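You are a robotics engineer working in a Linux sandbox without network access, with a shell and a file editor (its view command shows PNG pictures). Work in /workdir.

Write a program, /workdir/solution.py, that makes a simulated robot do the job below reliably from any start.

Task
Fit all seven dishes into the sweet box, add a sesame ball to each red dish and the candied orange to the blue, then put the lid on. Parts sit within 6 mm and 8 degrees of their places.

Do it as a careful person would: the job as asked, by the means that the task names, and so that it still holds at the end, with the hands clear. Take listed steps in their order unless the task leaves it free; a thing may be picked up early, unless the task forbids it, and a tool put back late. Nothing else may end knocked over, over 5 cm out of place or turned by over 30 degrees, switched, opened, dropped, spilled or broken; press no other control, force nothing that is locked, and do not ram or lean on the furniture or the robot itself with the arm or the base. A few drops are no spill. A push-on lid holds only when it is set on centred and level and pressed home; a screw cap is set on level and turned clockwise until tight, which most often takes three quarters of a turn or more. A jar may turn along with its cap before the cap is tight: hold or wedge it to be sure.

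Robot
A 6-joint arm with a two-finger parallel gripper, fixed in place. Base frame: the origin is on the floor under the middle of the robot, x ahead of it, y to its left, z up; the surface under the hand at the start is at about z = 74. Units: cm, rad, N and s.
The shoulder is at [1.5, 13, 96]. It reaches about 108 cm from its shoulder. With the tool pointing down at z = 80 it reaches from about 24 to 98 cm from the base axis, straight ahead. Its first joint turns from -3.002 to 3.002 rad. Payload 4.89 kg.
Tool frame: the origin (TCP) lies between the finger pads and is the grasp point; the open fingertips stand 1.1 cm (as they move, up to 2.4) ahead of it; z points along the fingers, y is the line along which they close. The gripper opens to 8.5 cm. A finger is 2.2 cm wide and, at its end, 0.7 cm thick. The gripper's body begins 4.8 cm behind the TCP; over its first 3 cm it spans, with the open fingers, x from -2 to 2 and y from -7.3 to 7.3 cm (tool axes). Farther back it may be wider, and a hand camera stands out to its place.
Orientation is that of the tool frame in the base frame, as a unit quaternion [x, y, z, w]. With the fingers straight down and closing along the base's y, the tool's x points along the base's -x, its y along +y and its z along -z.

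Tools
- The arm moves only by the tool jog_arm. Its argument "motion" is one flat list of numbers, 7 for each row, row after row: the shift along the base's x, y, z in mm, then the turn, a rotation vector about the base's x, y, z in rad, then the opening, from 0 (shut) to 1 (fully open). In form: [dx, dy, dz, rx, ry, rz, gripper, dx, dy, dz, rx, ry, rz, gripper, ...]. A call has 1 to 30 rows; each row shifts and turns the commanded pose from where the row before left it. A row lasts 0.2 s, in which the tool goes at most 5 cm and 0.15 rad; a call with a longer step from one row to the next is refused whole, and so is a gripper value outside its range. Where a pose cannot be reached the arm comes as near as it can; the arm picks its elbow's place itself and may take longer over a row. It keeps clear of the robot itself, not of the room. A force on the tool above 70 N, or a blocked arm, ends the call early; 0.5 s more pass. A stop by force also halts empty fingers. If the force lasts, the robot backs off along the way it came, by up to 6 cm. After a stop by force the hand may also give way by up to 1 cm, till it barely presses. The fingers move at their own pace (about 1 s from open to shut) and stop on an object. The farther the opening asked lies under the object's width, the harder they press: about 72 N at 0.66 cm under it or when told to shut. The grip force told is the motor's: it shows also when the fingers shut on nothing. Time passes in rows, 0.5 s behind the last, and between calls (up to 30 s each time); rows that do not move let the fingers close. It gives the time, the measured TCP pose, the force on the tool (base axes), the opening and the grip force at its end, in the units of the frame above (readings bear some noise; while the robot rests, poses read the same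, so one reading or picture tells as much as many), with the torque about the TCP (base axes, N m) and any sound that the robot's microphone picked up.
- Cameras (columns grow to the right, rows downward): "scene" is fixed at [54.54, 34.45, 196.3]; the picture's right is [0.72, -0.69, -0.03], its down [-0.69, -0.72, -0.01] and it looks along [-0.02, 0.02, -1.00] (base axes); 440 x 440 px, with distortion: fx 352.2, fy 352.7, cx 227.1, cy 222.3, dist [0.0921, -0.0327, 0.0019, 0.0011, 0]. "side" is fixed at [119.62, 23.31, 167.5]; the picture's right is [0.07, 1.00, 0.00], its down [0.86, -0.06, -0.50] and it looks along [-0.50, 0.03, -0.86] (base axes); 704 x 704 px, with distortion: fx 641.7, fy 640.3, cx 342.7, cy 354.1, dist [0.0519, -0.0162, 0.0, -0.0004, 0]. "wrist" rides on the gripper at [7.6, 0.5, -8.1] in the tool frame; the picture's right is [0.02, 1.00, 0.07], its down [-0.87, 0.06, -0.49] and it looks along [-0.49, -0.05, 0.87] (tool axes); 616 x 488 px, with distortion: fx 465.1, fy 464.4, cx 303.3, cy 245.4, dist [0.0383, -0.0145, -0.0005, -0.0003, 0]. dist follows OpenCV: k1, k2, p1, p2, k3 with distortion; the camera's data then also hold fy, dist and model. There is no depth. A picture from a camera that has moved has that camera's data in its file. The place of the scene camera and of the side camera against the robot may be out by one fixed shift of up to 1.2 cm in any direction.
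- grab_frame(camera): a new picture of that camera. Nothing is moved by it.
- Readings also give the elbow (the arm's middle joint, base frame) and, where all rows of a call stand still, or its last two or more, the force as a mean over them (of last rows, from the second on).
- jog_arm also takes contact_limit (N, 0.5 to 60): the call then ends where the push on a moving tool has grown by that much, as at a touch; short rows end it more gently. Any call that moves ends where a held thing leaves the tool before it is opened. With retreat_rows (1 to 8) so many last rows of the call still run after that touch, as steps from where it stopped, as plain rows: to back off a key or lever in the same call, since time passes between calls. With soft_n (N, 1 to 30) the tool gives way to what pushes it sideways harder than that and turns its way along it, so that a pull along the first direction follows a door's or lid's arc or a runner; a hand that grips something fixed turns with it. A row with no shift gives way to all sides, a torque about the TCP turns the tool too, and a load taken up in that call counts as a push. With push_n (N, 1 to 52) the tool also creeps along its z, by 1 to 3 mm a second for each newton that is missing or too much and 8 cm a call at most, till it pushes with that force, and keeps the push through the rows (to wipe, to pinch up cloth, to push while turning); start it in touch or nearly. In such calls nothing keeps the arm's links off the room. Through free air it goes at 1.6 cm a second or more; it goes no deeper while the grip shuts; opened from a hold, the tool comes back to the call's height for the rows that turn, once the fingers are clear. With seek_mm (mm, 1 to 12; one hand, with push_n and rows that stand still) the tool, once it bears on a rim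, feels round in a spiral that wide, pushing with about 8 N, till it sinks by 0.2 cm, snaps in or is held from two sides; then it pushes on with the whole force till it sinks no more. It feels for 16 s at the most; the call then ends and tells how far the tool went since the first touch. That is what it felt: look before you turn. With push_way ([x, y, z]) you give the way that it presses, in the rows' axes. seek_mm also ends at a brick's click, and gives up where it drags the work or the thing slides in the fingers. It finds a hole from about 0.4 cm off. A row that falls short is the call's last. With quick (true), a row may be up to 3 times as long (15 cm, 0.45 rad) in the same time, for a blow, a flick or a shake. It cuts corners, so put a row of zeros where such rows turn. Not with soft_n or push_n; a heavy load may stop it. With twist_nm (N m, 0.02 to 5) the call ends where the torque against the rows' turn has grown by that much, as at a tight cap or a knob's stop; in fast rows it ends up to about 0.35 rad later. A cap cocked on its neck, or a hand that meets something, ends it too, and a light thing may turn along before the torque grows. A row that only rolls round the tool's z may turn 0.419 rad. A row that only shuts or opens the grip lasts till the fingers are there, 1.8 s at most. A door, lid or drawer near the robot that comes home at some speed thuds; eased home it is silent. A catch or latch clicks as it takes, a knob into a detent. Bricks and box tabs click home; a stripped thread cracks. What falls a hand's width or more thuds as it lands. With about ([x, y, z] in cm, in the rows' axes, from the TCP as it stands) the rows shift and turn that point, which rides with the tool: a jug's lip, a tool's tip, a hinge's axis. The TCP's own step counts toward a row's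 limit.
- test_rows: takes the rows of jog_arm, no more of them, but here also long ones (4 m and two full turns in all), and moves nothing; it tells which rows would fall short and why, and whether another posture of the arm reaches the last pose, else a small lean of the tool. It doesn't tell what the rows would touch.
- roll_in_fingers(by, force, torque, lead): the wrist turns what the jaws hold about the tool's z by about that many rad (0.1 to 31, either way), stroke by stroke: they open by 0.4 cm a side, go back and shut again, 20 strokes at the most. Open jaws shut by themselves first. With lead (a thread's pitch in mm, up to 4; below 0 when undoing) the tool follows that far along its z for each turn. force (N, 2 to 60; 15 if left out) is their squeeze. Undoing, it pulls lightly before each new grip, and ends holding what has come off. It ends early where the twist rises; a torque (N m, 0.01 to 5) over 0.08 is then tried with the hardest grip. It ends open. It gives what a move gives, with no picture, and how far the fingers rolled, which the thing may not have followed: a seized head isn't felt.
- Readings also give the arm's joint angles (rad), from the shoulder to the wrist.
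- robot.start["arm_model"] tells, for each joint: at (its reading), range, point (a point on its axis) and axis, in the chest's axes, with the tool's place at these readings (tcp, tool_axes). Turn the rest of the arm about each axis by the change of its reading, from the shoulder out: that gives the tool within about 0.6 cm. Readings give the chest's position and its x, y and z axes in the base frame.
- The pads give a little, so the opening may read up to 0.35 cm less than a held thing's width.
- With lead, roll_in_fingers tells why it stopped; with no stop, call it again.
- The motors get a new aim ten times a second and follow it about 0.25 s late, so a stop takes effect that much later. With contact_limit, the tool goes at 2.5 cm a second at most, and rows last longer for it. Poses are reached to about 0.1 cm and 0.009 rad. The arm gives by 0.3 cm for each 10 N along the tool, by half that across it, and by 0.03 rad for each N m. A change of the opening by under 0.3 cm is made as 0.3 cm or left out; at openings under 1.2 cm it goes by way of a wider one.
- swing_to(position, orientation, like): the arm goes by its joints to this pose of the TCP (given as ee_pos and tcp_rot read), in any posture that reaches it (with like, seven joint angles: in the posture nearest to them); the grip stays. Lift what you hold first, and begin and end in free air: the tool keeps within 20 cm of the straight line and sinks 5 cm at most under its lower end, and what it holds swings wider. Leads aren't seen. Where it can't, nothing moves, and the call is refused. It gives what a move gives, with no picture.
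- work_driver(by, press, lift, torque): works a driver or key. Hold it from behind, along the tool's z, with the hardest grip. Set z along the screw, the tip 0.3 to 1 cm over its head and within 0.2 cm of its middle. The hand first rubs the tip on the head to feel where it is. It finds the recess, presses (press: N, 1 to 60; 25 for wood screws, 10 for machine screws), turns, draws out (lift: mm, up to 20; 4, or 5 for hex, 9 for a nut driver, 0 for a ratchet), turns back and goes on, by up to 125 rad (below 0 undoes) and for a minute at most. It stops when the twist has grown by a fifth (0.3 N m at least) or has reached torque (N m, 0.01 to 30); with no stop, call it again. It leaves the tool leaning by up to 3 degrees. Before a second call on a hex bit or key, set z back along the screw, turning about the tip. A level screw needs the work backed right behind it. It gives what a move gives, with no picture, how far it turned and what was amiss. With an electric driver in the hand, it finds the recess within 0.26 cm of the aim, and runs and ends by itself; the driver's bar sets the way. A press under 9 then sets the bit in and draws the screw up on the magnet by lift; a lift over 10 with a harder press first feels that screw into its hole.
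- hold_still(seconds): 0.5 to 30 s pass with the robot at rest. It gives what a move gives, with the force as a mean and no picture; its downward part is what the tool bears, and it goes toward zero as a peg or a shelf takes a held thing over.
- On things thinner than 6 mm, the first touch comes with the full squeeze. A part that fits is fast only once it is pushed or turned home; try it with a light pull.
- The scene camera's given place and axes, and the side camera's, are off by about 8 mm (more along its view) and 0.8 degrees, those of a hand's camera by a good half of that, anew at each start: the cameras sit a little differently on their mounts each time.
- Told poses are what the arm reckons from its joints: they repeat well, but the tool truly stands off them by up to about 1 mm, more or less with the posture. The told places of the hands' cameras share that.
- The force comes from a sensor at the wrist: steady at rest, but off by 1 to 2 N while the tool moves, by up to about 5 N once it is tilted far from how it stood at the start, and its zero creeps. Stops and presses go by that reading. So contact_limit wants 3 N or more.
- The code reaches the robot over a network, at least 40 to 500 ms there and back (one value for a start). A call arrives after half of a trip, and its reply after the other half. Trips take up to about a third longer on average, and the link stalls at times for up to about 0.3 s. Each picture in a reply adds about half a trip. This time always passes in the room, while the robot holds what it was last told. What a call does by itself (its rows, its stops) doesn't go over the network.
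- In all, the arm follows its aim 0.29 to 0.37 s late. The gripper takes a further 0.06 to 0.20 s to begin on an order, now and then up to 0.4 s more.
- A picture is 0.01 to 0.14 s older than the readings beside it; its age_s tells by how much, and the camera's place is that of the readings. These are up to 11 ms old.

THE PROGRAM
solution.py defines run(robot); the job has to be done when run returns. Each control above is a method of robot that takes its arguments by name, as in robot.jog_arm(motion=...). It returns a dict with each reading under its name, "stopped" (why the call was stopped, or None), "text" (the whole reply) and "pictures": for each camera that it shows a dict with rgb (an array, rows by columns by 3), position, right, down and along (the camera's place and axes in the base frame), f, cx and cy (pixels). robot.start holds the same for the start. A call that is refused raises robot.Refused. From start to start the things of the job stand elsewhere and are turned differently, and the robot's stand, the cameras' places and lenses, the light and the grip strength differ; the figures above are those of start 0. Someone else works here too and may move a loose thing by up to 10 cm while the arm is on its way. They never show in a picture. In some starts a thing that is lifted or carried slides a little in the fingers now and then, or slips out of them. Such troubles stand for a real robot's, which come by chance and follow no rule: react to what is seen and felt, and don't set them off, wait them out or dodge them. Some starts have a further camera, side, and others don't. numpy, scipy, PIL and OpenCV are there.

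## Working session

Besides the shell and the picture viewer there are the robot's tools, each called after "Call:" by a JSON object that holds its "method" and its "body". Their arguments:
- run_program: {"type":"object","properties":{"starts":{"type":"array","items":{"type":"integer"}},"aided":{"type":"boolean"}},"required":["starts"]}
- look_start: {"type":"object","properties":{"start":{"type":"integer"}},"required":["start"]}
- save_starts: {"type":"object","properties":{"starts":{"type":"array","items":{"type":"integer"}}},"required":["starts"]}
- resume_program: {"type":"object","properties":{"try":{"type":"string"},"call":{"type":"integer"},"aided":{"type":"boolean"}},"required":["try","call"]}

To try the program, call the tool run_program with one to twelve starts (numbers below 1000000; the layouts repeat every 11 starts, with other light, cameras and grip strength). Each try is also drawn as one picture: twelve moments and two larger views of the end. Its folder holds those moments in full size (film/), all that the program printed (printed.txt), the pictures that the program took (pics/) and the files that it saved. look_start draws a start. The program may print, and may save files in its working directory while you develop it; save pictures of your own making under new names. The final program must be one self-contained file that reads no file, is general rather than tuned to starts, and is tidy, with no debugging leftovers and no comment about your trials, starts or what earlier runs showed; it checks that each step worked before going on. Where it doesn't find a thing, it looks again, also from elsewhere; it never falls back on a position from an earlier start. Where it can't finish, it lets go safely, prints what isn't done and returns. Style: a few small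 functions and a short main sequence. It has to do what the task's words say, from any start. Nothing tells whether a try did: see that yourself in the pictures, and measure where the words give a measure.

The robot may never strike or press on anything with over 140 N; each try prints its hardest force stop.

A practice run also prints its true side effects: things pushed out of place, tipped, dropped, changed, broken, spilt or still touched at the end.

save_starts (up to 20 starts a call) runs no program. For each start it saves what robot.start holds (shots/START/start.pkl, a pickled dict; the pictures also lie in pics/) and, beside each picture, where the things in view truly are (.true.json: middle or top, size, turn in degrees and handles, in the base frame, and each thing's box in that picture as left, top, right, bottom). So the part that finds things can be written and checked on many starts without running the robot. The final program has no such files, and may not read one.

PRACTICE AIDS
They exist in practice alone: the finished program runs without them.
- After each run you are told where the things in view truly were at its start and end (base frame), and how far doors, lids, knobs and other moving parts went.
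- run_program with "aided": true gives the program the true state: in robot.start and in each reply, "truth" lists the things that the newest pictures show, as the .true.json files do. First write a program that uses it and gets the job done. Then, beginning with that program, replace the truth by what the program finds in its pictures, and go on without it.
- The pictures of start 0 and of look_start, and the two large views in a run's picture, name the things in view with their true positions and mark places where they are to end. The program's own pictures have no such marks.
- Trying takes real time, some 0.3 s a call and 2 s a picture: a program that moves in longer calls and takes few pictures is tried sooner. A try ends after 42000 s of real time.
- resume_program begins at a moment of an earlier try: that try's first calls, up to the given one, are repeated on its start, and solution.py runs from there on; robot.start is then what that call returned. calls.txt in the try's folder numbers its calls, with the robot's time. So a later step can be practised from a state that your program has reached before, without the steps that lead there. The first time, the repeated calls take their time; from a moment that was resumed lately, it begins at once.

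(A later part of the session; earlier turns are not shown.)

Call:
{"method": "run_program", "body": {"starts": [102,105,121,122,124,128,130,134], "aided": true}}

```text
start 102: the program ran to its end; ended at 1224 s after 568 calls; force stops 0; side effects: none; picture: runs/018_start102/film.png
truly, at the start (base frame, cm): large dish middle [86.9, -8.3, 75.0], turned 102.0 degrees; large dish middle [106.1, 6.9, 75.0], turned 175.0 degrees; medium dish middle [102.3, 32.0, 75.0], turned 123.0 degrees; small dish middle [49.3, 47.7, 75.0], turned -98.0 degrees; small dish middle [41.0, 59.3, 75.0], turned 4.0 degrees; square dish middle [80.7, 13.8, 75.0], turned -46.0 degrees; slanted dish middle [90.3, 26.6, 75.0], turned -65.0 degrees; sesame ball middle [61.9, 4.1, 75.2], turned -103.0 degrees; sesame ball middle [53.1, 23.2, 75.2], turned 136.0 degrees; candied orange middle [37.5, 69.8, 74.4], turned 54.0 degrees; box lid middle [59.6, 68.1, 77.0], turned 175.0 degrees; sweet box middle [68.9, 40.3, 74.6], turned -67.0 degrees
truly, at the end (base frame, cm): large dish middle [67.2, 44.8, 75.8], turned -158.0 degrees; large dish middle [73.3, 42.1, 75.8], turned 113.0 degrees; medium dish middle [65.2, 31.2, 75.8], turned 157.0 degrees; small dish middle [60.3, 42.0, 75.8], turned -67.0 degrees; small dish middle [69.7, 37.9, 75.8], turned 23.0 degrees; square dish middle [64.6, 38.5, 75.8], turned -22.0 degrees; slanted dish middle [73.8, 34.6, 75.8], turned 22.0 degrees; sesame ball middle [66.8, 45.8, 76.3], turned 40.0 degrees; sesame ball middle [74.3, 42.4, 76.3], turned -170.0 degrees; candied orange middle [64.6, 38.6, 75.5], turned 17.0 degrees; box lid middle [68.8, 40.3, 77.8], turned 113.0 degrees; sweet box middle [68.9,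 40.3, 74.6], turned -67.0 degrees
#568 The box is packed and closed.

start 105: the program ran to its end; ended at 872 s after 523 calls; force stops 0; side effects: none; picture: runs/018_start105/film.png
truly, at the start (base frame, cm): large dish middle [96.8, 18.4, 75.0], turned 17.0 degrees; large dish middle [93.9, 38.6, 75.0], turned 55.0 degrees; medium dish middle [79.1, 50.0, 75.0], turned 152.0 degrees; small dish middle [35.3, 50.6, 75.0], turned -51.0 degrees; small dish middle [22.6, 66.1, 75.0], turned -42.0 degrees; square dish middle [76.2, 6.1, 75.0], turned -53.0 degrees; slanted dish middle [80.3, 30.8, 75.0], turned -82.0 degrees; sesame ball middle [45.5, 25.2, 75.2], turned -102.0 degrees; sesame ball middle [13.5, 77.3, 75.2], turned -23.0 degrees; candied orange middle [27.0, 50.6, 74.4], turned -132.0 degrees; box lid middle [52.8, 76.9, 77.1], turned -108.0 degrees; sweet box middle [60.4, 45.4, 74.5], turned 4.0 degrees
truly, at the end (base frame, cm): large dish middle [60.1, 50.5, 75.8], turned -176.0 degrees; large dish middle [65.5, 45.6, 75.8], turned 94.0 degrees; medium dish middle [53.7, 37.5, 75.8], turned 139.0 degrees; small dish middle [52.4, 49.6, 75.8], turned -86.0 degrees; small dish middle [60.5, 42.8, 75.8], turned 5.0 degrees; square dish middle [55.5, 45.0, 75.8], turned -40.0 degrees; slanted dish middle [63.4, 38.1, 75.8], turned -176.0 degrees; sesame ball middle [66.5, 45.7, 76.4], turned -156.0 degrees; sesame ball middle [60.0, 51.6, 76.4], turned 15.0 degrees; candied orange middle [55.6, 45.0, 75.6], turned 176.0 degrees; box lid middle [60.4, 45.3, 77.9], turned -86.0 degrees; sweet box middle [60.4, 45.4, 74.5], turned 4.0 degrees
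#523 The box is packed and closed.

start 121: the program ran to its end; ended at 884 s after 528 calls; force stops 0; side effects: none; picture: runs/018_start121/film.png
truly, at the start (base frame, cm): large dish middle [82.4, 6.4, 75.5], turned 65.0 degrees; large dish middle [96.3, 30.1, 75.5], turned -105.0 degrees; medium dish middle [51.4, 26.3, 75.5], turned -122.0 degrees; small dish middle [75.5, 15.8, 75.5], turned -162.0 degrees; small dish middle [11.6, 74.5, 75.5], turned -75.0 degrees; square dish middle [31.8, 46.5, 75.5], turned 100.0 degrees; slanted dish middle [73.9, 27.4, 75.5], turned 60.0 degrees; sesame ball middle [40.9, 37.5, 75.7], turned -16.0 degrees; sesame ball middle [86.6, 48.4, 75.7], turned 43.0 degrees; candied orange middle [30.1, 58.3, 74.9], turned -113.0 degrees; box lid middle [43.0, 74.1, 77.5], turned -38.0 degrees
truly, at the end (base frame, cm): large dish middle [72.2, 45.6, 76.3], turned 102.0 degrees; large dish middle [66.5, 49.3, 76.3], turned -168.0 degrees; medium dish middle [62.3, 36.5, 76.3], turned 147.0 degrees; small dish middle [68.1, 42.2, 76.3], turned 12.0 degrees; small dish middle [59.6, 47.8, 76.3], turned -77.0 degrees; square dish middle [63.0, 43.6, 76.3], turned 147.0 degrees; slanted dish middle [71.2, 38.3, 76.3], turned 12.0 degrees; sesame ball middle [73.3, 45.7, 76.8], turned -50.0 degrees; sesame ball middle [66.3, 50.4, 76.8], turned 102.0 degrees; candied orange middle [63.0, 43.6, 76.0], turned -145.0 degrees; box lid middle [67.5, 44.6, 78.3], turned -78.0 degrees; sweet box middle [67.5, 44.6, 75.1], turned -78.0 degrees
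#528 The box is packed and closed.

start 122: the program ran to its end; ended at 839 s after 508 calls; force stops 0; side effects: none; picture: runs/018_start122/film.png
truly, at the start (base frame, cm): large dish middle [79.5, 36.1, 76.4], turned 163.0 degrees; large dish middle [93.6, 9.3, 76.4], turned -152.0 degrees; medium dish middle [38.2, 13.7, 76.4], turned -45.0 degrees; small dish middle [60.9, 15.8, 76.4], turned 157.0 degrees; small dish middle [23.4, 32.6, 76.4], turned 132.0 degrees; square dish middle [68.8, 7.0, 76.4], turned -80.0 degrees; slanted dish middle [57.2, -2.5, 76.4], turned -63.0 degrees; sesame ball middle [17.0, 72.4, 76.6], turned -77.0 degrees; sesame ball middle [36.6, 42.9, 76.6], turned 48.0 degrees; candied orange middle [26.1, 63.2, 75.8], turned -166.0 degrees; box lid middle [47.5, 69.2, 78.4], turned -111.0 degrees; sweet box middle [50.9, 33.3, 75.9], turned -55.0 degrees
truly, at the end (base frame, cm): large dish middle [54.9, 36.0, 77.1], turned 125.0 degrees; large dish middle [48.2, 37.1, 77.1], turned -145.0 degrees; medium dish middle [49.3, 23.7, 77.1], turned 170.0 degrees; small dish middle [52.3, 31.2, 77.1], turned 35.0 degrees; small dish middle [42.4, 33.0, 77.1], turned -55.0 degrees; square dish middle [47.3, 30.6, 77.1], turned -100.0 degrees; slanted dish middle [56.8, 28.9, 77.1], turned 35.0 degrees; sesame ball middle [47.6, 37.9, 77.7], turned -177.0 degrees; sesame ball middle [55.7, 36.6, 77.7], turned 38.0 degrees; candied orange middle [47.4, 30.6, 76.9], turned 170.0 degrees; box lid middle [50.9, 33.3, 79.1], turned -144.0 degrees; sweet box middle [50.9, 33.3, 75.9], turned -55.0 degrees
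#508 The box is packed and closed.

start 124: the program ran to its end; ended at 1032 s after 613 calls; force stops 0; side effects: none; picture: runs/018_start124/film.png
truly, at the start (base frame, cm): large dish middle [86.9, -8.3, 75.0], turned 102.0 degrees; large dish middle [106.1, 6.9, 75.0], turned 175.0 degrees; medium dish middle [102.3, 32.0, 75.0], turned 123.0 degrees; small dish middle [49.3, 47.7, 75.0], turned -98.0 degrees; small dish middle [41.0, 59.3, 75.0], turned 4.0 degrees; square dish middle [80.7, 13.8, 75.0], turned -46.0 degrees; slanted dish middle [90.3, 26.6, 75.0], turned -65.0 degrees; sesame ball middle [61.9, 4.1, 75.2], turned -103.0 degrees; sesame ball middle [53.1, 23.2, 75.2], turned 136.0 degrees; candied orange middle [37.5, 69.8, 74.4], turned 54.0 degrees; box lid middle [59.6, 68.1, 77.0], turned 175.0 degrees; sweet box middle [68.9, 40.3, 74.6], turned -67.0 degrees
truly, at the end (base frame, cm): large dish middle [73.3, 42.1, 75.8], turned 112.0 degrees; large dish middle [67.0, 44.8, 75.8], turned -158.0 degrees; medium dish middle [65.1, 31.3, 75.8], turned 157.0 degrees; small dish middle [60.4, 41.9, 75.8], turned -67.0 degrees; small dish middle [69.8, 38.0, 75.8], turned 23.0 degrees; square dish middle [64.5, 38.5, 75.8], turned -22.0 degrees; slanted dish middle [73.7, 34.6, 75.8], turned 22.0 degrees; sesame ball middle [66.6, 45.7, 76.3], turned 40.0 degrees; sesame ball middle [74.3, 42.6, 76.3], turned 113.0 degrees; candied orange middle [64.5, 38.5, 75.5], turned 17.0 degrees; box lid middle [68.8, 40.4, 77.8], turned 112.0 degrees; sweet box middle [68.9, 40.3, 74.6], turned -67.0 degrees
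#88 first red dish: it is not in the fingers
#118    ['stopped in row 10: the held thing left the tool; the commanded pose is'] [91.69, 8.22, 86.15] 0.0
#122 first red dish: it is not in the fingers
#613 The box is packed and closed.

start 128: the program ran to its end; ended at 1163 s after 594 calls; force stops 0; side effects: none; picture: runs/018_start128/film.png
truly, at the start (base frame, cm): large dish middle [108.0, 13.7, 75.6], turned 170.0 degrees; large dish middle [109.3, -15.9, 75.6], turned 134.0 degrees; medium dish middle [91.0, -5.2, 75.6], turned -79.0 degrees; small dish middle [82.7, -14.7, 75.6], turned -39.0 degrees; small dish middle [59.2, 31.7, 75.6], turned -11.0 degrees; square dish middle [69.5, 65.9, 75.6], turned -121.0 degrees; slanted dish middle [67.4, -7.5, 75.6], turned 116.0 degrees; sesame ball middle [59.9, 13.9, 75.8], turned -175.0 degrees; sesame ball middle [56.0, 63.6, 75.8], turned -146.0 degrees; candied orange middle [46.4, 32.3, 74.9], turned 118.0 degrees; box lid middle [80.4, 44.1, 77.7], turned -168.0 degrees
truly, at the end (base frame, cm): large dish middle [82.4, 16.6, 76.4], turned 111.0 degrees; large dish middle [75.8, 19.7, 76.4], turned -159.0 degrees; medium dish middle [73.2, 5.5, 76.4], turned 155.0 degrees; small dish middle [78.6, 12.3, 76.4], turned 20.0 degrees; small dish middle [68.7, 16.8, 76.4], turned -70.0 degrees; square dish middle [73.0, 13.1, 76.4], turned -114.0 degrees; slanted dish middle [82.5, 8.7, 76.4], turned -159.0 degrees; sesame ball middle [83.3, 17.0, 77.0], turned 164.0 degrees; sesame ball middle [75.4, 20.7, 77.0], turned 86.0 degrees; candied orange middle [73.0, 13.2, 76.1], turned 118.0 degrees; box lid middle [77.6, 14.9, 78.5], turned -159.0 degrees; sweet box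 middle [77.7, 14.9, 75.1], turned -69.0 degrees
#281    ['stopped in row 16: the held thing left the tool; the commanded pose is'] [72.51, -3.64, 87.24] 0.0
#285 slanted dish: it is not in the fingers
#594 The box is packed and closed.

start 130: the program ran to its end; ended at 1031 s after 557 calls; force stops 0; side effects: none; picture: runs/018_start130/film.png
truly, at the start (base frame, cm): large dish middle [77.2, 34.2, 74.6], turned 130.0 degrees; large dish middle [89.7, 25.0, 74.6], turned -47.0 degrees; medium dish middle [83.4, 12.4, 74.6], turned 148.0 degrees; small dish middle [26.4, 44.4, 74.6], turned -92.0 degrees; small dish middle [70.5, 17.3, 74.6], turned -50.0 degrees; square dish middle [54.1, 15.2, 74.6], turned -171.0 degrees; slanted dish middle [80.2, 50.2, 74.6], turned -160.0 degrees; sesame ball middle [30.4, 34.3, 74.7], turned -27.0 degrees; sesame ball middle [34.9, 47.0, 74.7], turned 5.0 degrees; candied orange middle [19.0, 48.0, 73.9], turned -179.0 degrees; box lid middle [37.8, 75.9, 76.6], turned 147.0 degrees; sweet box middle [54.5, 37.2, 74.1], turned -77.0 degrees
truly, at the end (base frame, cm): large dish middle [59.4, 38.2, 75.3], turned 103.0 degrees; large dish middle [53.3, 42.1, 75.3], turned -167.0 degrees; medium dish middle [49.4, 28.7, 75.3], turned 148.0 degrees; small dish middle [46.2, 40.2, 75.3], turned -77.0 degrees; small dish middle [55.0, 34.6, 75.3], turned 14.0 degrees; square dish middle [49.9, 36.1, 75.3], turned -121.0 degrees; slanted dish middle [58.5, 30.8, 75.3], turned -167.0 degrees; sesame ball middle [60.5, 38.5, 75.9], turned -59.0 degrees; sesame ball middle [53.0, 43.2, 75.9], turned 50.0 degrees; candied orange middle [49.9, 36.2, 75.1], turned 127.0 degrees; box lid middle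 [54.6, 37.2, 77.4], turned 103.0 degrees; sweet box middle [54.5, 37.2, 74.1], turned -77.0 degrees
#152 inner small dish: it is no longer where it was
#515    ['stopped in row 15: the held thing left the tool; the commanded pose is'] [47.74, 61.39, 89.6] 0.0
#519 lid: it is not in the fingers
#557 The box is packed and closed.

start 134: the program ran to its end; ended at 954 s after 507 calls; force stops 0; side effects: none; picture: runs/018_start134/film.png
truly, at the start (base frame, cm): large dish middle [84.4, 43.3, 75.9], turned 53.0 degrees; large dish middle [90.4, 11.1, 75.9], turned -146.0 degrees; medium dish middle [71.2, 21.4, 75.9], turned 105.0 degrees; small dish middle [26.0, 75.5, 75.9], turned -44.0 degrees; small dish middle [25.1, 49.9, 75.9], turned -26.0 degrees; square dish middle [43.3, 31.0, 75.9], turned -51.0 degrees; slanted dish middle [60.4, 20.1, 75.9], turned -18.0 degrees; sesame ball middle [66.6, 2.6, 76.1], turned -90.0 degrees; sesame ball middle [32.8, 60.5, 76.1], turned 106.0 degrees; candied orange middle [11.5, 62.6, 75.2], turned 133.0 degrees; box lid middle [52.6, 82.6, 78.0], turned 123.0 degrees; sweet box middle [61.4, 46.6, 75.4], turned -8.0 degrees
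truly, at the end (base frame, cm): large dish middle [56.3, 47.4, 76.7], turned -98.0 degrees; large dish middle [62.1, 51.7, 76.7], turned 172.0 degrees; medium dish middle [67.7, 38.3, 76.7], turned -143.0 degrees; small dish middle [64.0, 46.2, 76.7], turned 83.0 degrees; small dish middle [55.5, 39.8, 76.7], turned -8.0 degrees; square dish middle [60.7, 41.7, 76.7], turned -53.0 degrees; slanted dish middle [69.2, 48.0, 76.7], turned 82.0 degrees; sesame ball middle [62.2, 52.9, 77.3], turned 24.0 degrees; sesame ball middle [55.3, 47.5, 77.3], turned 53.0 degrees; candied orange middle [60.7, 41.6, 76.4], turned 57.0 degrees; box lid middle [61.3, 46.6, 78.8], turned 82.0 degrees; sweet box middle [61.4, 46.6, 75.4], turned -8.0 degrees
#507 The box is packed and closed.
```

```bash
cd /workdir && cat build.sh && wc -l src/* && cat src/1_shapes.py src/2_vision.py
```

```text
#!/bin/bash
cd /workdir/src
if [ "$1" = final ]; then cat *.py | grep -v '# DEBUG' > ../solution.py; else cat *.py ../dev/rec.py > ../solution.py; fi
python3 -m py_compile ../solution.py && wc -l ../solution.py
  217 src/1_shapes.py
  244 src/2_vision.py
  101 src/3_arm.py
  216 src/4_bench.py
  263 src/5_handling.py
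   47 src/6_main.py
 1088 total
"""Packs the seven tangram dishes into the sweet box, adds the sweets and puts the lid on.

Lengths are in cm and poses are 4x4 matrices in the base frame. A thing's own frame lies under
its foot. The shapes below are proportions: their size, the table's height and the seat of the
wrist camera are measured anew in every run.
"""
from collections import Counter
from contextlib import suppress
from copy import copy
from dataclasses import dataclass
from itertools import chain, product

import cv2
import numpy as np
from scipy.ndimage import gaussian_filter1d
from scipy.spatial.transform import Rotation

inv, norm = np.linalg.inv, np.linalg.norm
QUARTER = np.pi / 2


class Mishap(Exception):
    """A step went wrong, and may be tried again."""


class Stuck(Exception):
    """The job cannot go on."""


# ---------------------------------------------------------------- poses

def frame(rotation, position):
    pose = np.eye(4)
    pose[:3, :3], pose[:3, 3] = rotation, position
    return pose


def shift(x=0.0, y=0.0, z=0.0):
    return frame(np.eye(3), (x, y, z))


def turn(x=0.0, y=0.0, z=0.0):
    return frame(cv2.Rodrigues(np.array([x, y, z], float))[0], 0)


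def apply(pose, points):
    return np.asarray(points) @ pose[:3, :3].T + pose[:3, 3]


def at_height(points, z):
    points = np.asarray(points, float)
    return np.concatenate([points, np.zeros_like(points[..., :1]) + z], -1)


def yaw_of(pose):
    return np.arctan2(pose[1, 0] - pose[0, 1], pose[0, 0] + pose[1, 1])


def tilt_of(pose):
    return np.arctan2(norm(pose[:2, 2]), pose[2, 2])


def apart(a, b):
    return norm(a[:2, 3] - b[:2, 3])


def levelled(pose, z):
    return shift(*pose[:2, 3], z) @ turn(z=yaw_of(pose))


def twist(start, end):
    return Rotation.from_matrix(end[:3, :3] @ start[:3, :3].T).as_rotvec()


def blend(start, end, share):
    return frame((turn(*twist(start, end) * share) @ start)[:3, :3], (start + (end - start) * share)[:3, 3])


def line(start, end, step):
    count = int(max(norm((end - start)[:3, 3]) / step, norm(twist(start, end)) / 0.12)) + 1
    return [blend(start, end, (k + 1) / count) for k in range(count)]


def directions(count):
    angles = np.arange(count) * 2 * np.pi / count
    return np.column_stack([np.cos(angles), np.sin(angles)])


# ---------------------------------------------------------------- shapes

CELL = 4.64                     # a quarter of the side of the finished tangram
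WALL_OUT, WALL_IN = 0.08, 0.385  # a dish's wall, measured inward from its tangram tile
DISH_TOP, DISH_FLOOR = 2.97, 0.33
BOX_FLOOR, BOX_RIM = 0.72, 2.05
LID_TOP, KNOB_TOP, KNOB_WIDTH = 4.78, 6.95, 2.75
SWEET_RADIUS, BALL_TOP, ORANGE_TOP = 1.88, 3.33, 1.78

TRIANGLE = np.array([(-1, 0), (1, 0), (0, 1)]) - (0, 2 ** 0.5 - 1)
SQUARE = np.array([(-1, -1), (1, -1), (1, 1), (-1, 1)])
OUTLINE = {
    "large": TRIANGLE * CELL * 2,
    "medium": TRIANGLE * CELL * 2 ** 0.5,
    "small": TRIANGLE * CELL,
    "square": SQUARE * CELL / 2 ** 0.5,
    "slanted": np.array([(-0.5, -0.5), (1.5, -0.5), (0.5, 0.5), (-1.5, 0.5)]) * CELL,
    "ball": directions(12) * SWEET_RADIUS,
    "orange": directions(12) * SWEET_RADIUS,
    "box": SQUARE * 10.93,
    "lid": SQUARE * 10.55,
}
DISHES, SWEETS = ("large", "medium", "small", "square", "slanted"), ("ball", "orange")
TOP = dict.fromkeys(DISHES, DISH_TOP) | {"ball": BALL_TOP, "orange": ORANGE_TOP, "box": BOX_RIM, "lid": LID_TOP}
SYMMETRY = {"large": 1, "medium": 1, "small": 1, "square": 4, "slanted": 2, "ball": 16, "orange": 16, "box": 4, "lid": 4}
WALL = dict.fromkeys(DISHES, WALL_IN) | {"box": 1.58}  # the other things are solid

GOLD, RED, WARM, GREEN = (0.2, 0.8, -0.9), (1.0, -0.6, -0.4), (1.0, 0.2, -0.6), (0.0, 1.0, -0.3)
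CHANNEL = dict.fromkeys(DISHES, GOLD) | dict.fromkeys(SWEETS, WARM) | {"box": RED, "lid": GREEN}


def sides(polygon):
    """Start, direction, outward normal and length of each side."""
    for start, end in zip(polygon, np.roll(polygon, -1, 0)):
        along = (end - start) / norm(end - start)
        yield start, along, np.array([along[1], -along[0]]), norm(end - start)


def inset(polygon, by):
    normals = np.array([side[2] for side in sides(polygon)])
    before = np.roll(normals, 1, 0)
    return polygon - by * (normals + before) / (1 + (normals * before).sum(1, keepdims=True))


def along_sides(polygon, step):
    """Rows of (x, y, normal x, normal y) along a polygon, sparing its corners."""
    return np.array([[*(start + along * s), *normal] for start, along, normal, length in sides(polygon)
                     for s in np.linspace(0.75, length - 0.75, int(length / step))])


def around(centre, count):
    return np.array([[*centre, *normal] for normal in directions(count)])


def edge(stations, section, sign):
    """An outline: a cross-section of (outward, up) corners, repeated at each station.

    sign tells whether the thing's colour channel rises or falls outward across it.
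    """
    section = np.resize(np.array(section, float), (7, 2))
    corners = at_height(stations[:, None, :2] + stations[:, None, 2:] * section[:, :1], section[:, 1:])
    return corners, at_height(sign * stations[:, 2:], 0)


def edges_of(kind):
    if kind in DISHES:
        edges = [edge(along_sides(inset(OUTLINE[kind], WALL_IN), 0.3), [(0, DISH_TOP)], 1)]
    elif kind == "box":
        rim = along_sides(SQUARE * 9.35, 0.6)
        edges = [edge(rim, [(0.15, BOX_RIM), (0, 1.8), (0, BOX_FLOOR)], 1),
                 edge(rim, [(0.57, 1.8), (0.41, BOX_RIM), (0.57, BOX_FLOOR)], -1)]
    elif kind == "lid":
        line, ring = along_sides(SQUARE * 8.85, 0.7), around((0, 0), 40)
        edges = [edge(line, [(-0.08 * sign, LID_TOP)], sign) for sign in (1, -1)]
        edges += [edge(ring, [(3.1 - 0.08 * sign, LID_TOP)], sign) for sign in (1, -1)]
        edges += [edge(around(flower, 12), [(0.47, LID_TOP)], 1) for flower in SQUARE * 5.565]
    elif kind == "ball":
        section = [(SWEET_RADIUS * np.cos(a), BALL_TOP * (1 + np.sin(a)) / 2) for a in (0, 0.3, -0.3, 0.6, -0.6, 1, -1)]
        edges = [edge(around((0, 0), 48), section, -1)]
    else:
        edges = [edge(around((0, 0), 48), [(SWEET_RADIUS, 1.15), (1.83, 1.68), (1.83, 0.63)], -1)]
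    return [np.concatenate(part) for part in zip(*edges)]


EDGES = {kind: edges_of(kind) for kind in OUTLINE}
FACES = {kind: np.array([[*normal, normal @ start] for start, _, normal, _ in sides(OUTLINE[kind])]) for kind in OUTLINE}


@dataclass(eq=False)
class Thing:
    kind: str
    pose: np.ndarray
    size: float
    score: float = 0.0

    @property
    def middle(self):
        return apply(self.pose, (0, 0, TOP[self.kind] / 2 * self.size))

    def at(self, pose):
        return Thing(self.kind, pose, self.size)

    def twins(self):
        """The thing in each of the turns in which it looks the same."""
        count = SYMMETRY[self.kind]
        return [self.at(self.pose @ turn(z=2 * np.pi * k / count)) for k in range(count)]

    def turned_like(self, pose):
        return min(self.twins(), key=lambda twin: norm(twist(pose, twin.pose)))

    def corners(self):
        prism = np.vstack([at_height(OUTLINE[self.kind], z) for z in (0, TOP[self.kind])])
        return apply(self.pose, prism * self.size)

    def foot(self):
        """Points round its bottom edge."""
        return apply(self.pose, at_height(along_sides(OUTLINE[self.kind], 0.9)[:, :2] * self.size, 0))

    def outside(self, points):
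        """How far each point lies outside its outline; below 0 inside."""
        faces = FACES[self.kind]
        return (apply(inv(self.pose), points)[..., :2] @ faces[:, :2].T - faces[:, 2] * self.size).max(-1)

    def gap(self, points):
        """How near the points come to its walls."""
        outside, above = self.outside(points), apply(inv(self.pose), points)[:, 2] - TOP[self.kind] * self.size
        return np.max([outside, above, -outside - WALL.get(self.kind, np.inf) * self.size], axis=0).min()


# ---------------------------------------------------------------- pictures

GRID = 4  # cells per cm in the top views that shapes are searched in


def tip_reach(opening):
    """How far the fingertips stand ahead of the TCP."""
    return np.interp(opening, (1.3, 2.5, 3.8, 5.1, 8.5), (2.44, 2.42, 2.3, 2.08, 1.1))


def finger_blocks(opening):
    """Corners of blocks that enclose the fingers and their knuckles, in the tool frame."""
    half, tip = opening / 2, tip_reach(opening)
    pad = list(product((-1.2, 1.2), (half - 0.05, half + 1.45), (tip - 3.8, tip + 0.1)))
    knuckle = [*product((-1.5, 1.5), (half - 0.05, half + 1.9), [tip - 3.6]), *product((-2, 2), (half / 2, half / 2 + 5.2), [-4.8])]
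    return [np.array(block) * (1, side, 1) for block in (pad, knuckle) for side in (1, -1)]


class View:
    """A picture with its camera. `seat` is the camera's true pose within its told one."""

    def __init__(self, picture, seat=np.eye(4)):
        self.lens, self.seat = picture, seat
        self.rgb = picture["rgb"].astype(np.float32)
        self.told = frame(np.column_stack([picture[k] for k in ("right", "down", "along")]), picture["position"])
        self.clear = np.zeros(self.rgb.shape[:2], np.uint8)
        self.clear[3:-3, 3:-3] = 1

    @property
    def pose(self):
        return self.told @ self.seat

    def pixels(self, points):
        """Where points given in the camera's frame lie in the picture."""
        lens, depth = self.lens, np.maximum(points[..., 2], 0.5)
        k1, k2, p1, p2, k3 = lens.get("dist", np.zeros(5))
        x, y = points[..., 0] / depth, points[..., 1] / depth
        r = np.minimum(x * x + y * y, 1.5)
        radial = 1 + r * (k1 + r * (k2 + r * k3)) + 2 * (p1 * y + p2 * x)
        return np.stack([lens["f"] * (x * radial + p2 * r) + lens["cx"],
                         lens.get("fy", lens["f"]) * (y * radial + p1 * r) + lens["cy"]], -1)

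    def project(self, points):
        return self.pixels(apply(inv(self.pose), points))

    def shows(self, points):
        return sample(self.clear, self.project(points), cv2.INTER_NEAREST) > 0

    def without(self, solids):
        """The view, less what the solids cover; each is given by its corners."""
        view = copy(self)
        view.clear = self.clear.copy()
        for corners in solids:
            hull = cv2.convexHull(np.clip(self.project(corners), -9000, 9000).astype(np.int32))
            cv2.fillConvexPoly(view.clear, hull, 0)
        return view

    def zoom(self, point):
        """Pixels per cm at a point."""
        return self.lens["f"] / norm(point - self.pose[:3, 3])


def sample(image, pixels, how=cv2.INTER_LINEAR):
    grid = pixels.reshape(len(pixels), -1, 2).astype(np.float32)
    return cv2.remap(image, grid, None, how, borderMode=cv2.BORDER_REPLICATE).reshape(pixels.shape[:-1] + image.shape[2:])


def top_view(view, z):
    """The picture laid onto the plane at height z: colours, a mask and each cell's place."""
    coarse = np.mgrid[-60:130:3, -130:130:3].reshape(2, -1).T
    coarse = coarse[view.shows(at_height(coarse, z)) & (norm(coarse, axis=1) < 130)]
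    low, high = coarse.min(0) - 3, coarse.max(0) + 3
    places = at_height(np.stack(np.meshgrid(*(np.arange(a, b, 1 / GRID) for a, b in zip(low, high))), -1), z)
    blur = max(0.01, 0.35 * (view.lens["f"] / (view.pose[2, 3] - z) / GRID - 1))
    colours = sample(cv2.GaussianBlur(view.rgb, None, blur), view.project(places), cv2.INTER_CUBIC)
    return colours, view.shows(places), places


def rise_maps(image, valid):
    """For 24 directions: how clearly the image rises that way at or beside each cell, 0 to 100."""
    gx, gy = (cv2.Sobel(image, cv2.CV_32F, *axis, scale=1 / 8) for axis in ((1, 0), (0, 1)))
    maps = []
    for x, y in directions(24).tolist():
        rise = np.maximum(gx * x + gy * y - 1.5 * abs(gx * y - gy * x) - 2, 0)
        rise = np.where(valid, 100 * rise / (rise + 5), np.float32(20))
        maps.append((0.7 * cv2.dilate(rise, np.ones((3, 3))) + 0.3 * rise).astype(np.uint16))
    return maps


def match(maps, kind, size):
    """Slides and turns a shape's edges over the rise maps: best score and yaw of each cell."""
    corners, normals = EDGES[kind]
    chosen = np.linspace(0, len(normals) - 1, 40).astype(int)
    points, normals = corners[chosen, 0] * size, normals[chosen]
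    radius = norm(points[:, :2], axis=1).max()
    pad, (rows, columns) = int(radius * GRID) + 2, maps[0].shape
    maps = [np.pad(rise, pad, constant_values=20) for rise in maps]
    best, best_yaw = np.zeros((rows, columns), np.uint16), np.zeros((rows, columns))
    for yaw in np.arange(0, 2 * np.pi / SYMMETRY[kind], 0.45 / radius):
        offsets = np.rint(apply(turn(z=yaw), points)[:, :2] * GRID).astype(int) + pad
        ways = (apply(turn(z=yaw), normals)[:, :2] @ directions(24).T).argmax(1)
        total = np.zeros_like(best)
        for (x, y), way in zip(offsets, ways):
            total += maps[way][y:y + rows, x:x + columns]
        best_yaw[total > best] = yaw
        best = np.maximum(best, total)
    return best / (100 * len(points)), best_yaw


def candidates(view, kinds, foot, size, count=3):
    """The best matches in a picture for kinds of things that share a colour channel."""
    z = foot + EDGES[kinds[0]][0][0, 0, 2] * size
    colours, valid, places = top_view(view, z)
    maps, found = rise_maps(colours @ np.float32(CHANNEL[kinds[0]]), valid), []
    for kind in kinds:
        scores, yaws = match(maps, kind, size)
        for _ in range(count):
            cell = np.unravel_index(scores.argmax(), scores.shape)
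            found.append(Thing(kind, shift(*places[cell][:2], foot) @ turn(z=yaws[cell]), size, scores[cell]))
            cv2.circle(scores, (int(cell[1]), int(cell[0])), 3 * GRID, 0, -1)
    return sorted(found, key=lambda thing: -thing.score)


def outline_in(view, thing):
    """Where a thing's edges should show, and the direction in which each should rise."""
    corners, normals = EDGES[thing.kind]
    pose = inv(view.pose) @ thing.pose
    pixels = view.pixels(apply(pose, corners * thing.size))
    tangents = np.cross((0, 0, 0.05), normals)
    along = view.pixels(apply(pose, corners[:, 0] * thing.size + tangents)) - pixels[:, 0]
    across = along[:, ::-1] * (-1, 1) / (norm(along, axis=1, keepdims=True) + 1e-9)
    outermost = np.einsum("nkc,nc->nk", pixels, across).argmin(1)
    return pixels[np.arange(len(pixels)), outermost], across


def find_edges(view, thing, reach):
    """Looks for each edge point within `reach` cm: offsets in pixels, found, in sight."""
    pixels, across = outline_in(view, thing)
    span = max(3.0, reach * view.zoom(thing.pose[:3, 3]))
    steps = np.arange(-span - 2, span + 2.1, 0.5)
    probes = pixels[:, None] + across[:, None] * steps[:, None]
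    profiles = sample(view.rgb, probes, cv2.INTER_CUBIC) @ CHANNEL[thing.kind]
    clear = sample(view.clear, probes, cv2.INTER_NEAREST)
    rise = 2 * gaussian_filter1d(profiles, 1.4, axis=1, order=1, mode="nearest") * clear
    crests = rise * (rise >= np.roll(rise, 1, 1)) * (rise >= np.roll(rise, -1, 1))
    peak = (crests * (1 - 0.3 * abs(steps) / span))[:, 3:-3].argmax(1) + 3
    before, top, after = (rise[np.arange(len(peak)), peak + k] for k in (-1, 0, 1))
    offsets = steps[peak] + 0.25 * np.clip((after - before) / np.maximum(2 * top - before - after, 1e-6), -1, 1)
    in_sight = clear[:, abs(steps) < 3].all(1)
    return offsets, in_sight & (top > 2.5) & (top >= np.maximum(before, after)) & (before * after != 0), in_sight


def agreement(view, thing):
    """The share of a thing's edge points in sight that the picture confirms, and their number."""
    tolerance = 0.3 if thing.kind in SWEETS else 0.06
    offsets, found, in_sight = find_edges(view, thing, 1.5 * tolerance)
    confirmed = found & (abs(offsets) < max(1.2, tolerance * view.zoom(thing.pose[:3, 3])))
    return confirmed.sum() / max(in_sight.sum(), 16), in_sight.mean()


def align(sightings, spread, reaches):
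    """The parameters x for which the (view, thing) pairs of sightings(x) meet the pictures' edges.

    spread tells how far from 0 each parameter is likely to lie.
    """
    x, prior = np.zeros(len(spread)), np.diag(1 / np.square(spread))
    for reach in reaches:
        pairs = sightings(x)
        offsets, found, _ = map(np.concatenate, zip(*(find_edges(*pair, reach) for pair in pairs)))
        pixels, across = map(np.concatenate, zip(*(outline_in(*pair) for pair in pairs)))
        nudged = [np.concatenate([outline_in(*pair)[0] for pair in sightings(x + d)]) for d in 1e-5 * np.eye(len(x))]
        slopes = ((np.array(nudged) - pixels) * across).sum(2).T / 1e-5
        step = np.zeros_like(x)
        for _ in range(8 if found.any() else 0):
            misses = offsets - slopes @ step
            weights = found / (1 + (misses / (2 * max(1.0, np.median(abs(misses[found]))))) ** 2) ** 2
            step = np.linalg.solve(slopes.T * weights @ slopes + prior, slopes.T * weights @ offsets - prior @ x)
        x = x + step
    return x


FLAT = (1, 1, 1e-4, 1e-5, 1e-5, 0.2)  # spreads of x, y, z and the turns about them
SEATED = (1, 1, 0.01, 1e-4, 1e-4, 0.2)
FREE = (1, 1, 0.5, 0.1, 0.1, 0.2)
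NEAR = (0.4, 0.25, 0.12, 0.08)        # how far edges are looked for, round by round
FAR = (1.2, 0.8, 0.6) + NEAR
PROOF = dict.fromkeys(DISHES, (0.84, 0.9)) | {  # least shares of a thing's edges: confirmed, in sight
    "large": (0.84, 0.7), "ball": (0.8, 0.9), "orange": (0.75, 0.9), "box": (0.84, 0.2), "lid": (0.75, 0.3)}


def correction(sightings, pivot, spread, reaches):
    """The one motion, in the axes of `pivot`, that fits the (view, thing) pairs to the pictures."""
    def motion(x):
        return pivot @ shift(*x[:3]) @ turn(*x[3:]) @ inv(pivot)

    return motion(align(lambda x: [(view, thing.at(motion(x) @ thing.pose)) for view, thing in sightings], spread, reaches))


def kind_of_sweet(view, sweet):
    """Tells the speckled ball from the plain orange, and both from the lid's flowers with their dark hearts."""
    grid = np.stack(np.meshgrid(*[np.linspace(-1, 1, 31)] * 2), -1)
    centre = view.project(apply(sweet.pose, (0, 0, BALL_TOP / 2 * sweet.size)))
    patch = sample(view.rgb, centre + grid * view.zoom(sweet.middle), cv2.INTER_CUBIC)[..., 1:].sum(2)
    fine, coarse = (cv2.GaussianBlur(patch, None, blur) / np.median(patch) for blur in (1, 3))
    if coarse[9:-9, 9:-9].min() < 0.7:
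        return None
    return "ball" if np.std(fine - coarse) > 0.03 else "orange"


def refine(views, guess, spread=FLAT, reaches=NEAR, pivot=None):
    """The guess, shifted and turned to fit the pictures, and scored."""
    if guess.kind in SWEETS:
        spread, reaches = (*spread[:3], 1e-5, 1e-5, 1e-5), np.maximum(reaches, 0.3)
    pivot = guess.pose if pivot is None else pivot
    thing = guess.at(correction([(view, guess) for view in views], pivot, spread, reaches) @ guess.pose)
    thing.score = min(agreement(view, thing)[0] for view in views)
    return thing


def confirm(views, guess, spread=FLAT, reaches=NEAR):
    """The fitted guess if the pictures show it beyond doubt, else None."""
    thing = refine(views, guess, spread, reaches)
    score, in_sight = PROOF[thing.kind]
    if thing.score < score or any(agreement(view, thing)[1] < in_sight for view in views):
        return None
    return None if thing.kind in SWEETS and any(kind_of_sweet(view, thing) != thing.kind for view in views) else thing


def calibrate(groups, reaches):
    """Fits the camera's seat, the table's height and the size of things to (thing, views) groups."""
    seat = groups[0][1][0].seat

    def sightings(x):
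        pairs = []
        for (thing, views), own in zip(groups, x[8:].reshape(-1, 3)):
            fitted = Thing(thing.kind, thing.pose @ shift(*own[:2], x[6]) @ turn(z=own[2]), thing.size + x[7])
            for view in views:
                view.seat = seat @ shift(*x[:3]) @ turn(*x[3:6])
                pairs.append((view, fitted))
        return pairs

    return sightings(align(sightings, [0.3] * 3 + [0.006] * 3 + [1, 0.03] + [1, 1, 0.1] * len(groups), reaches))
```

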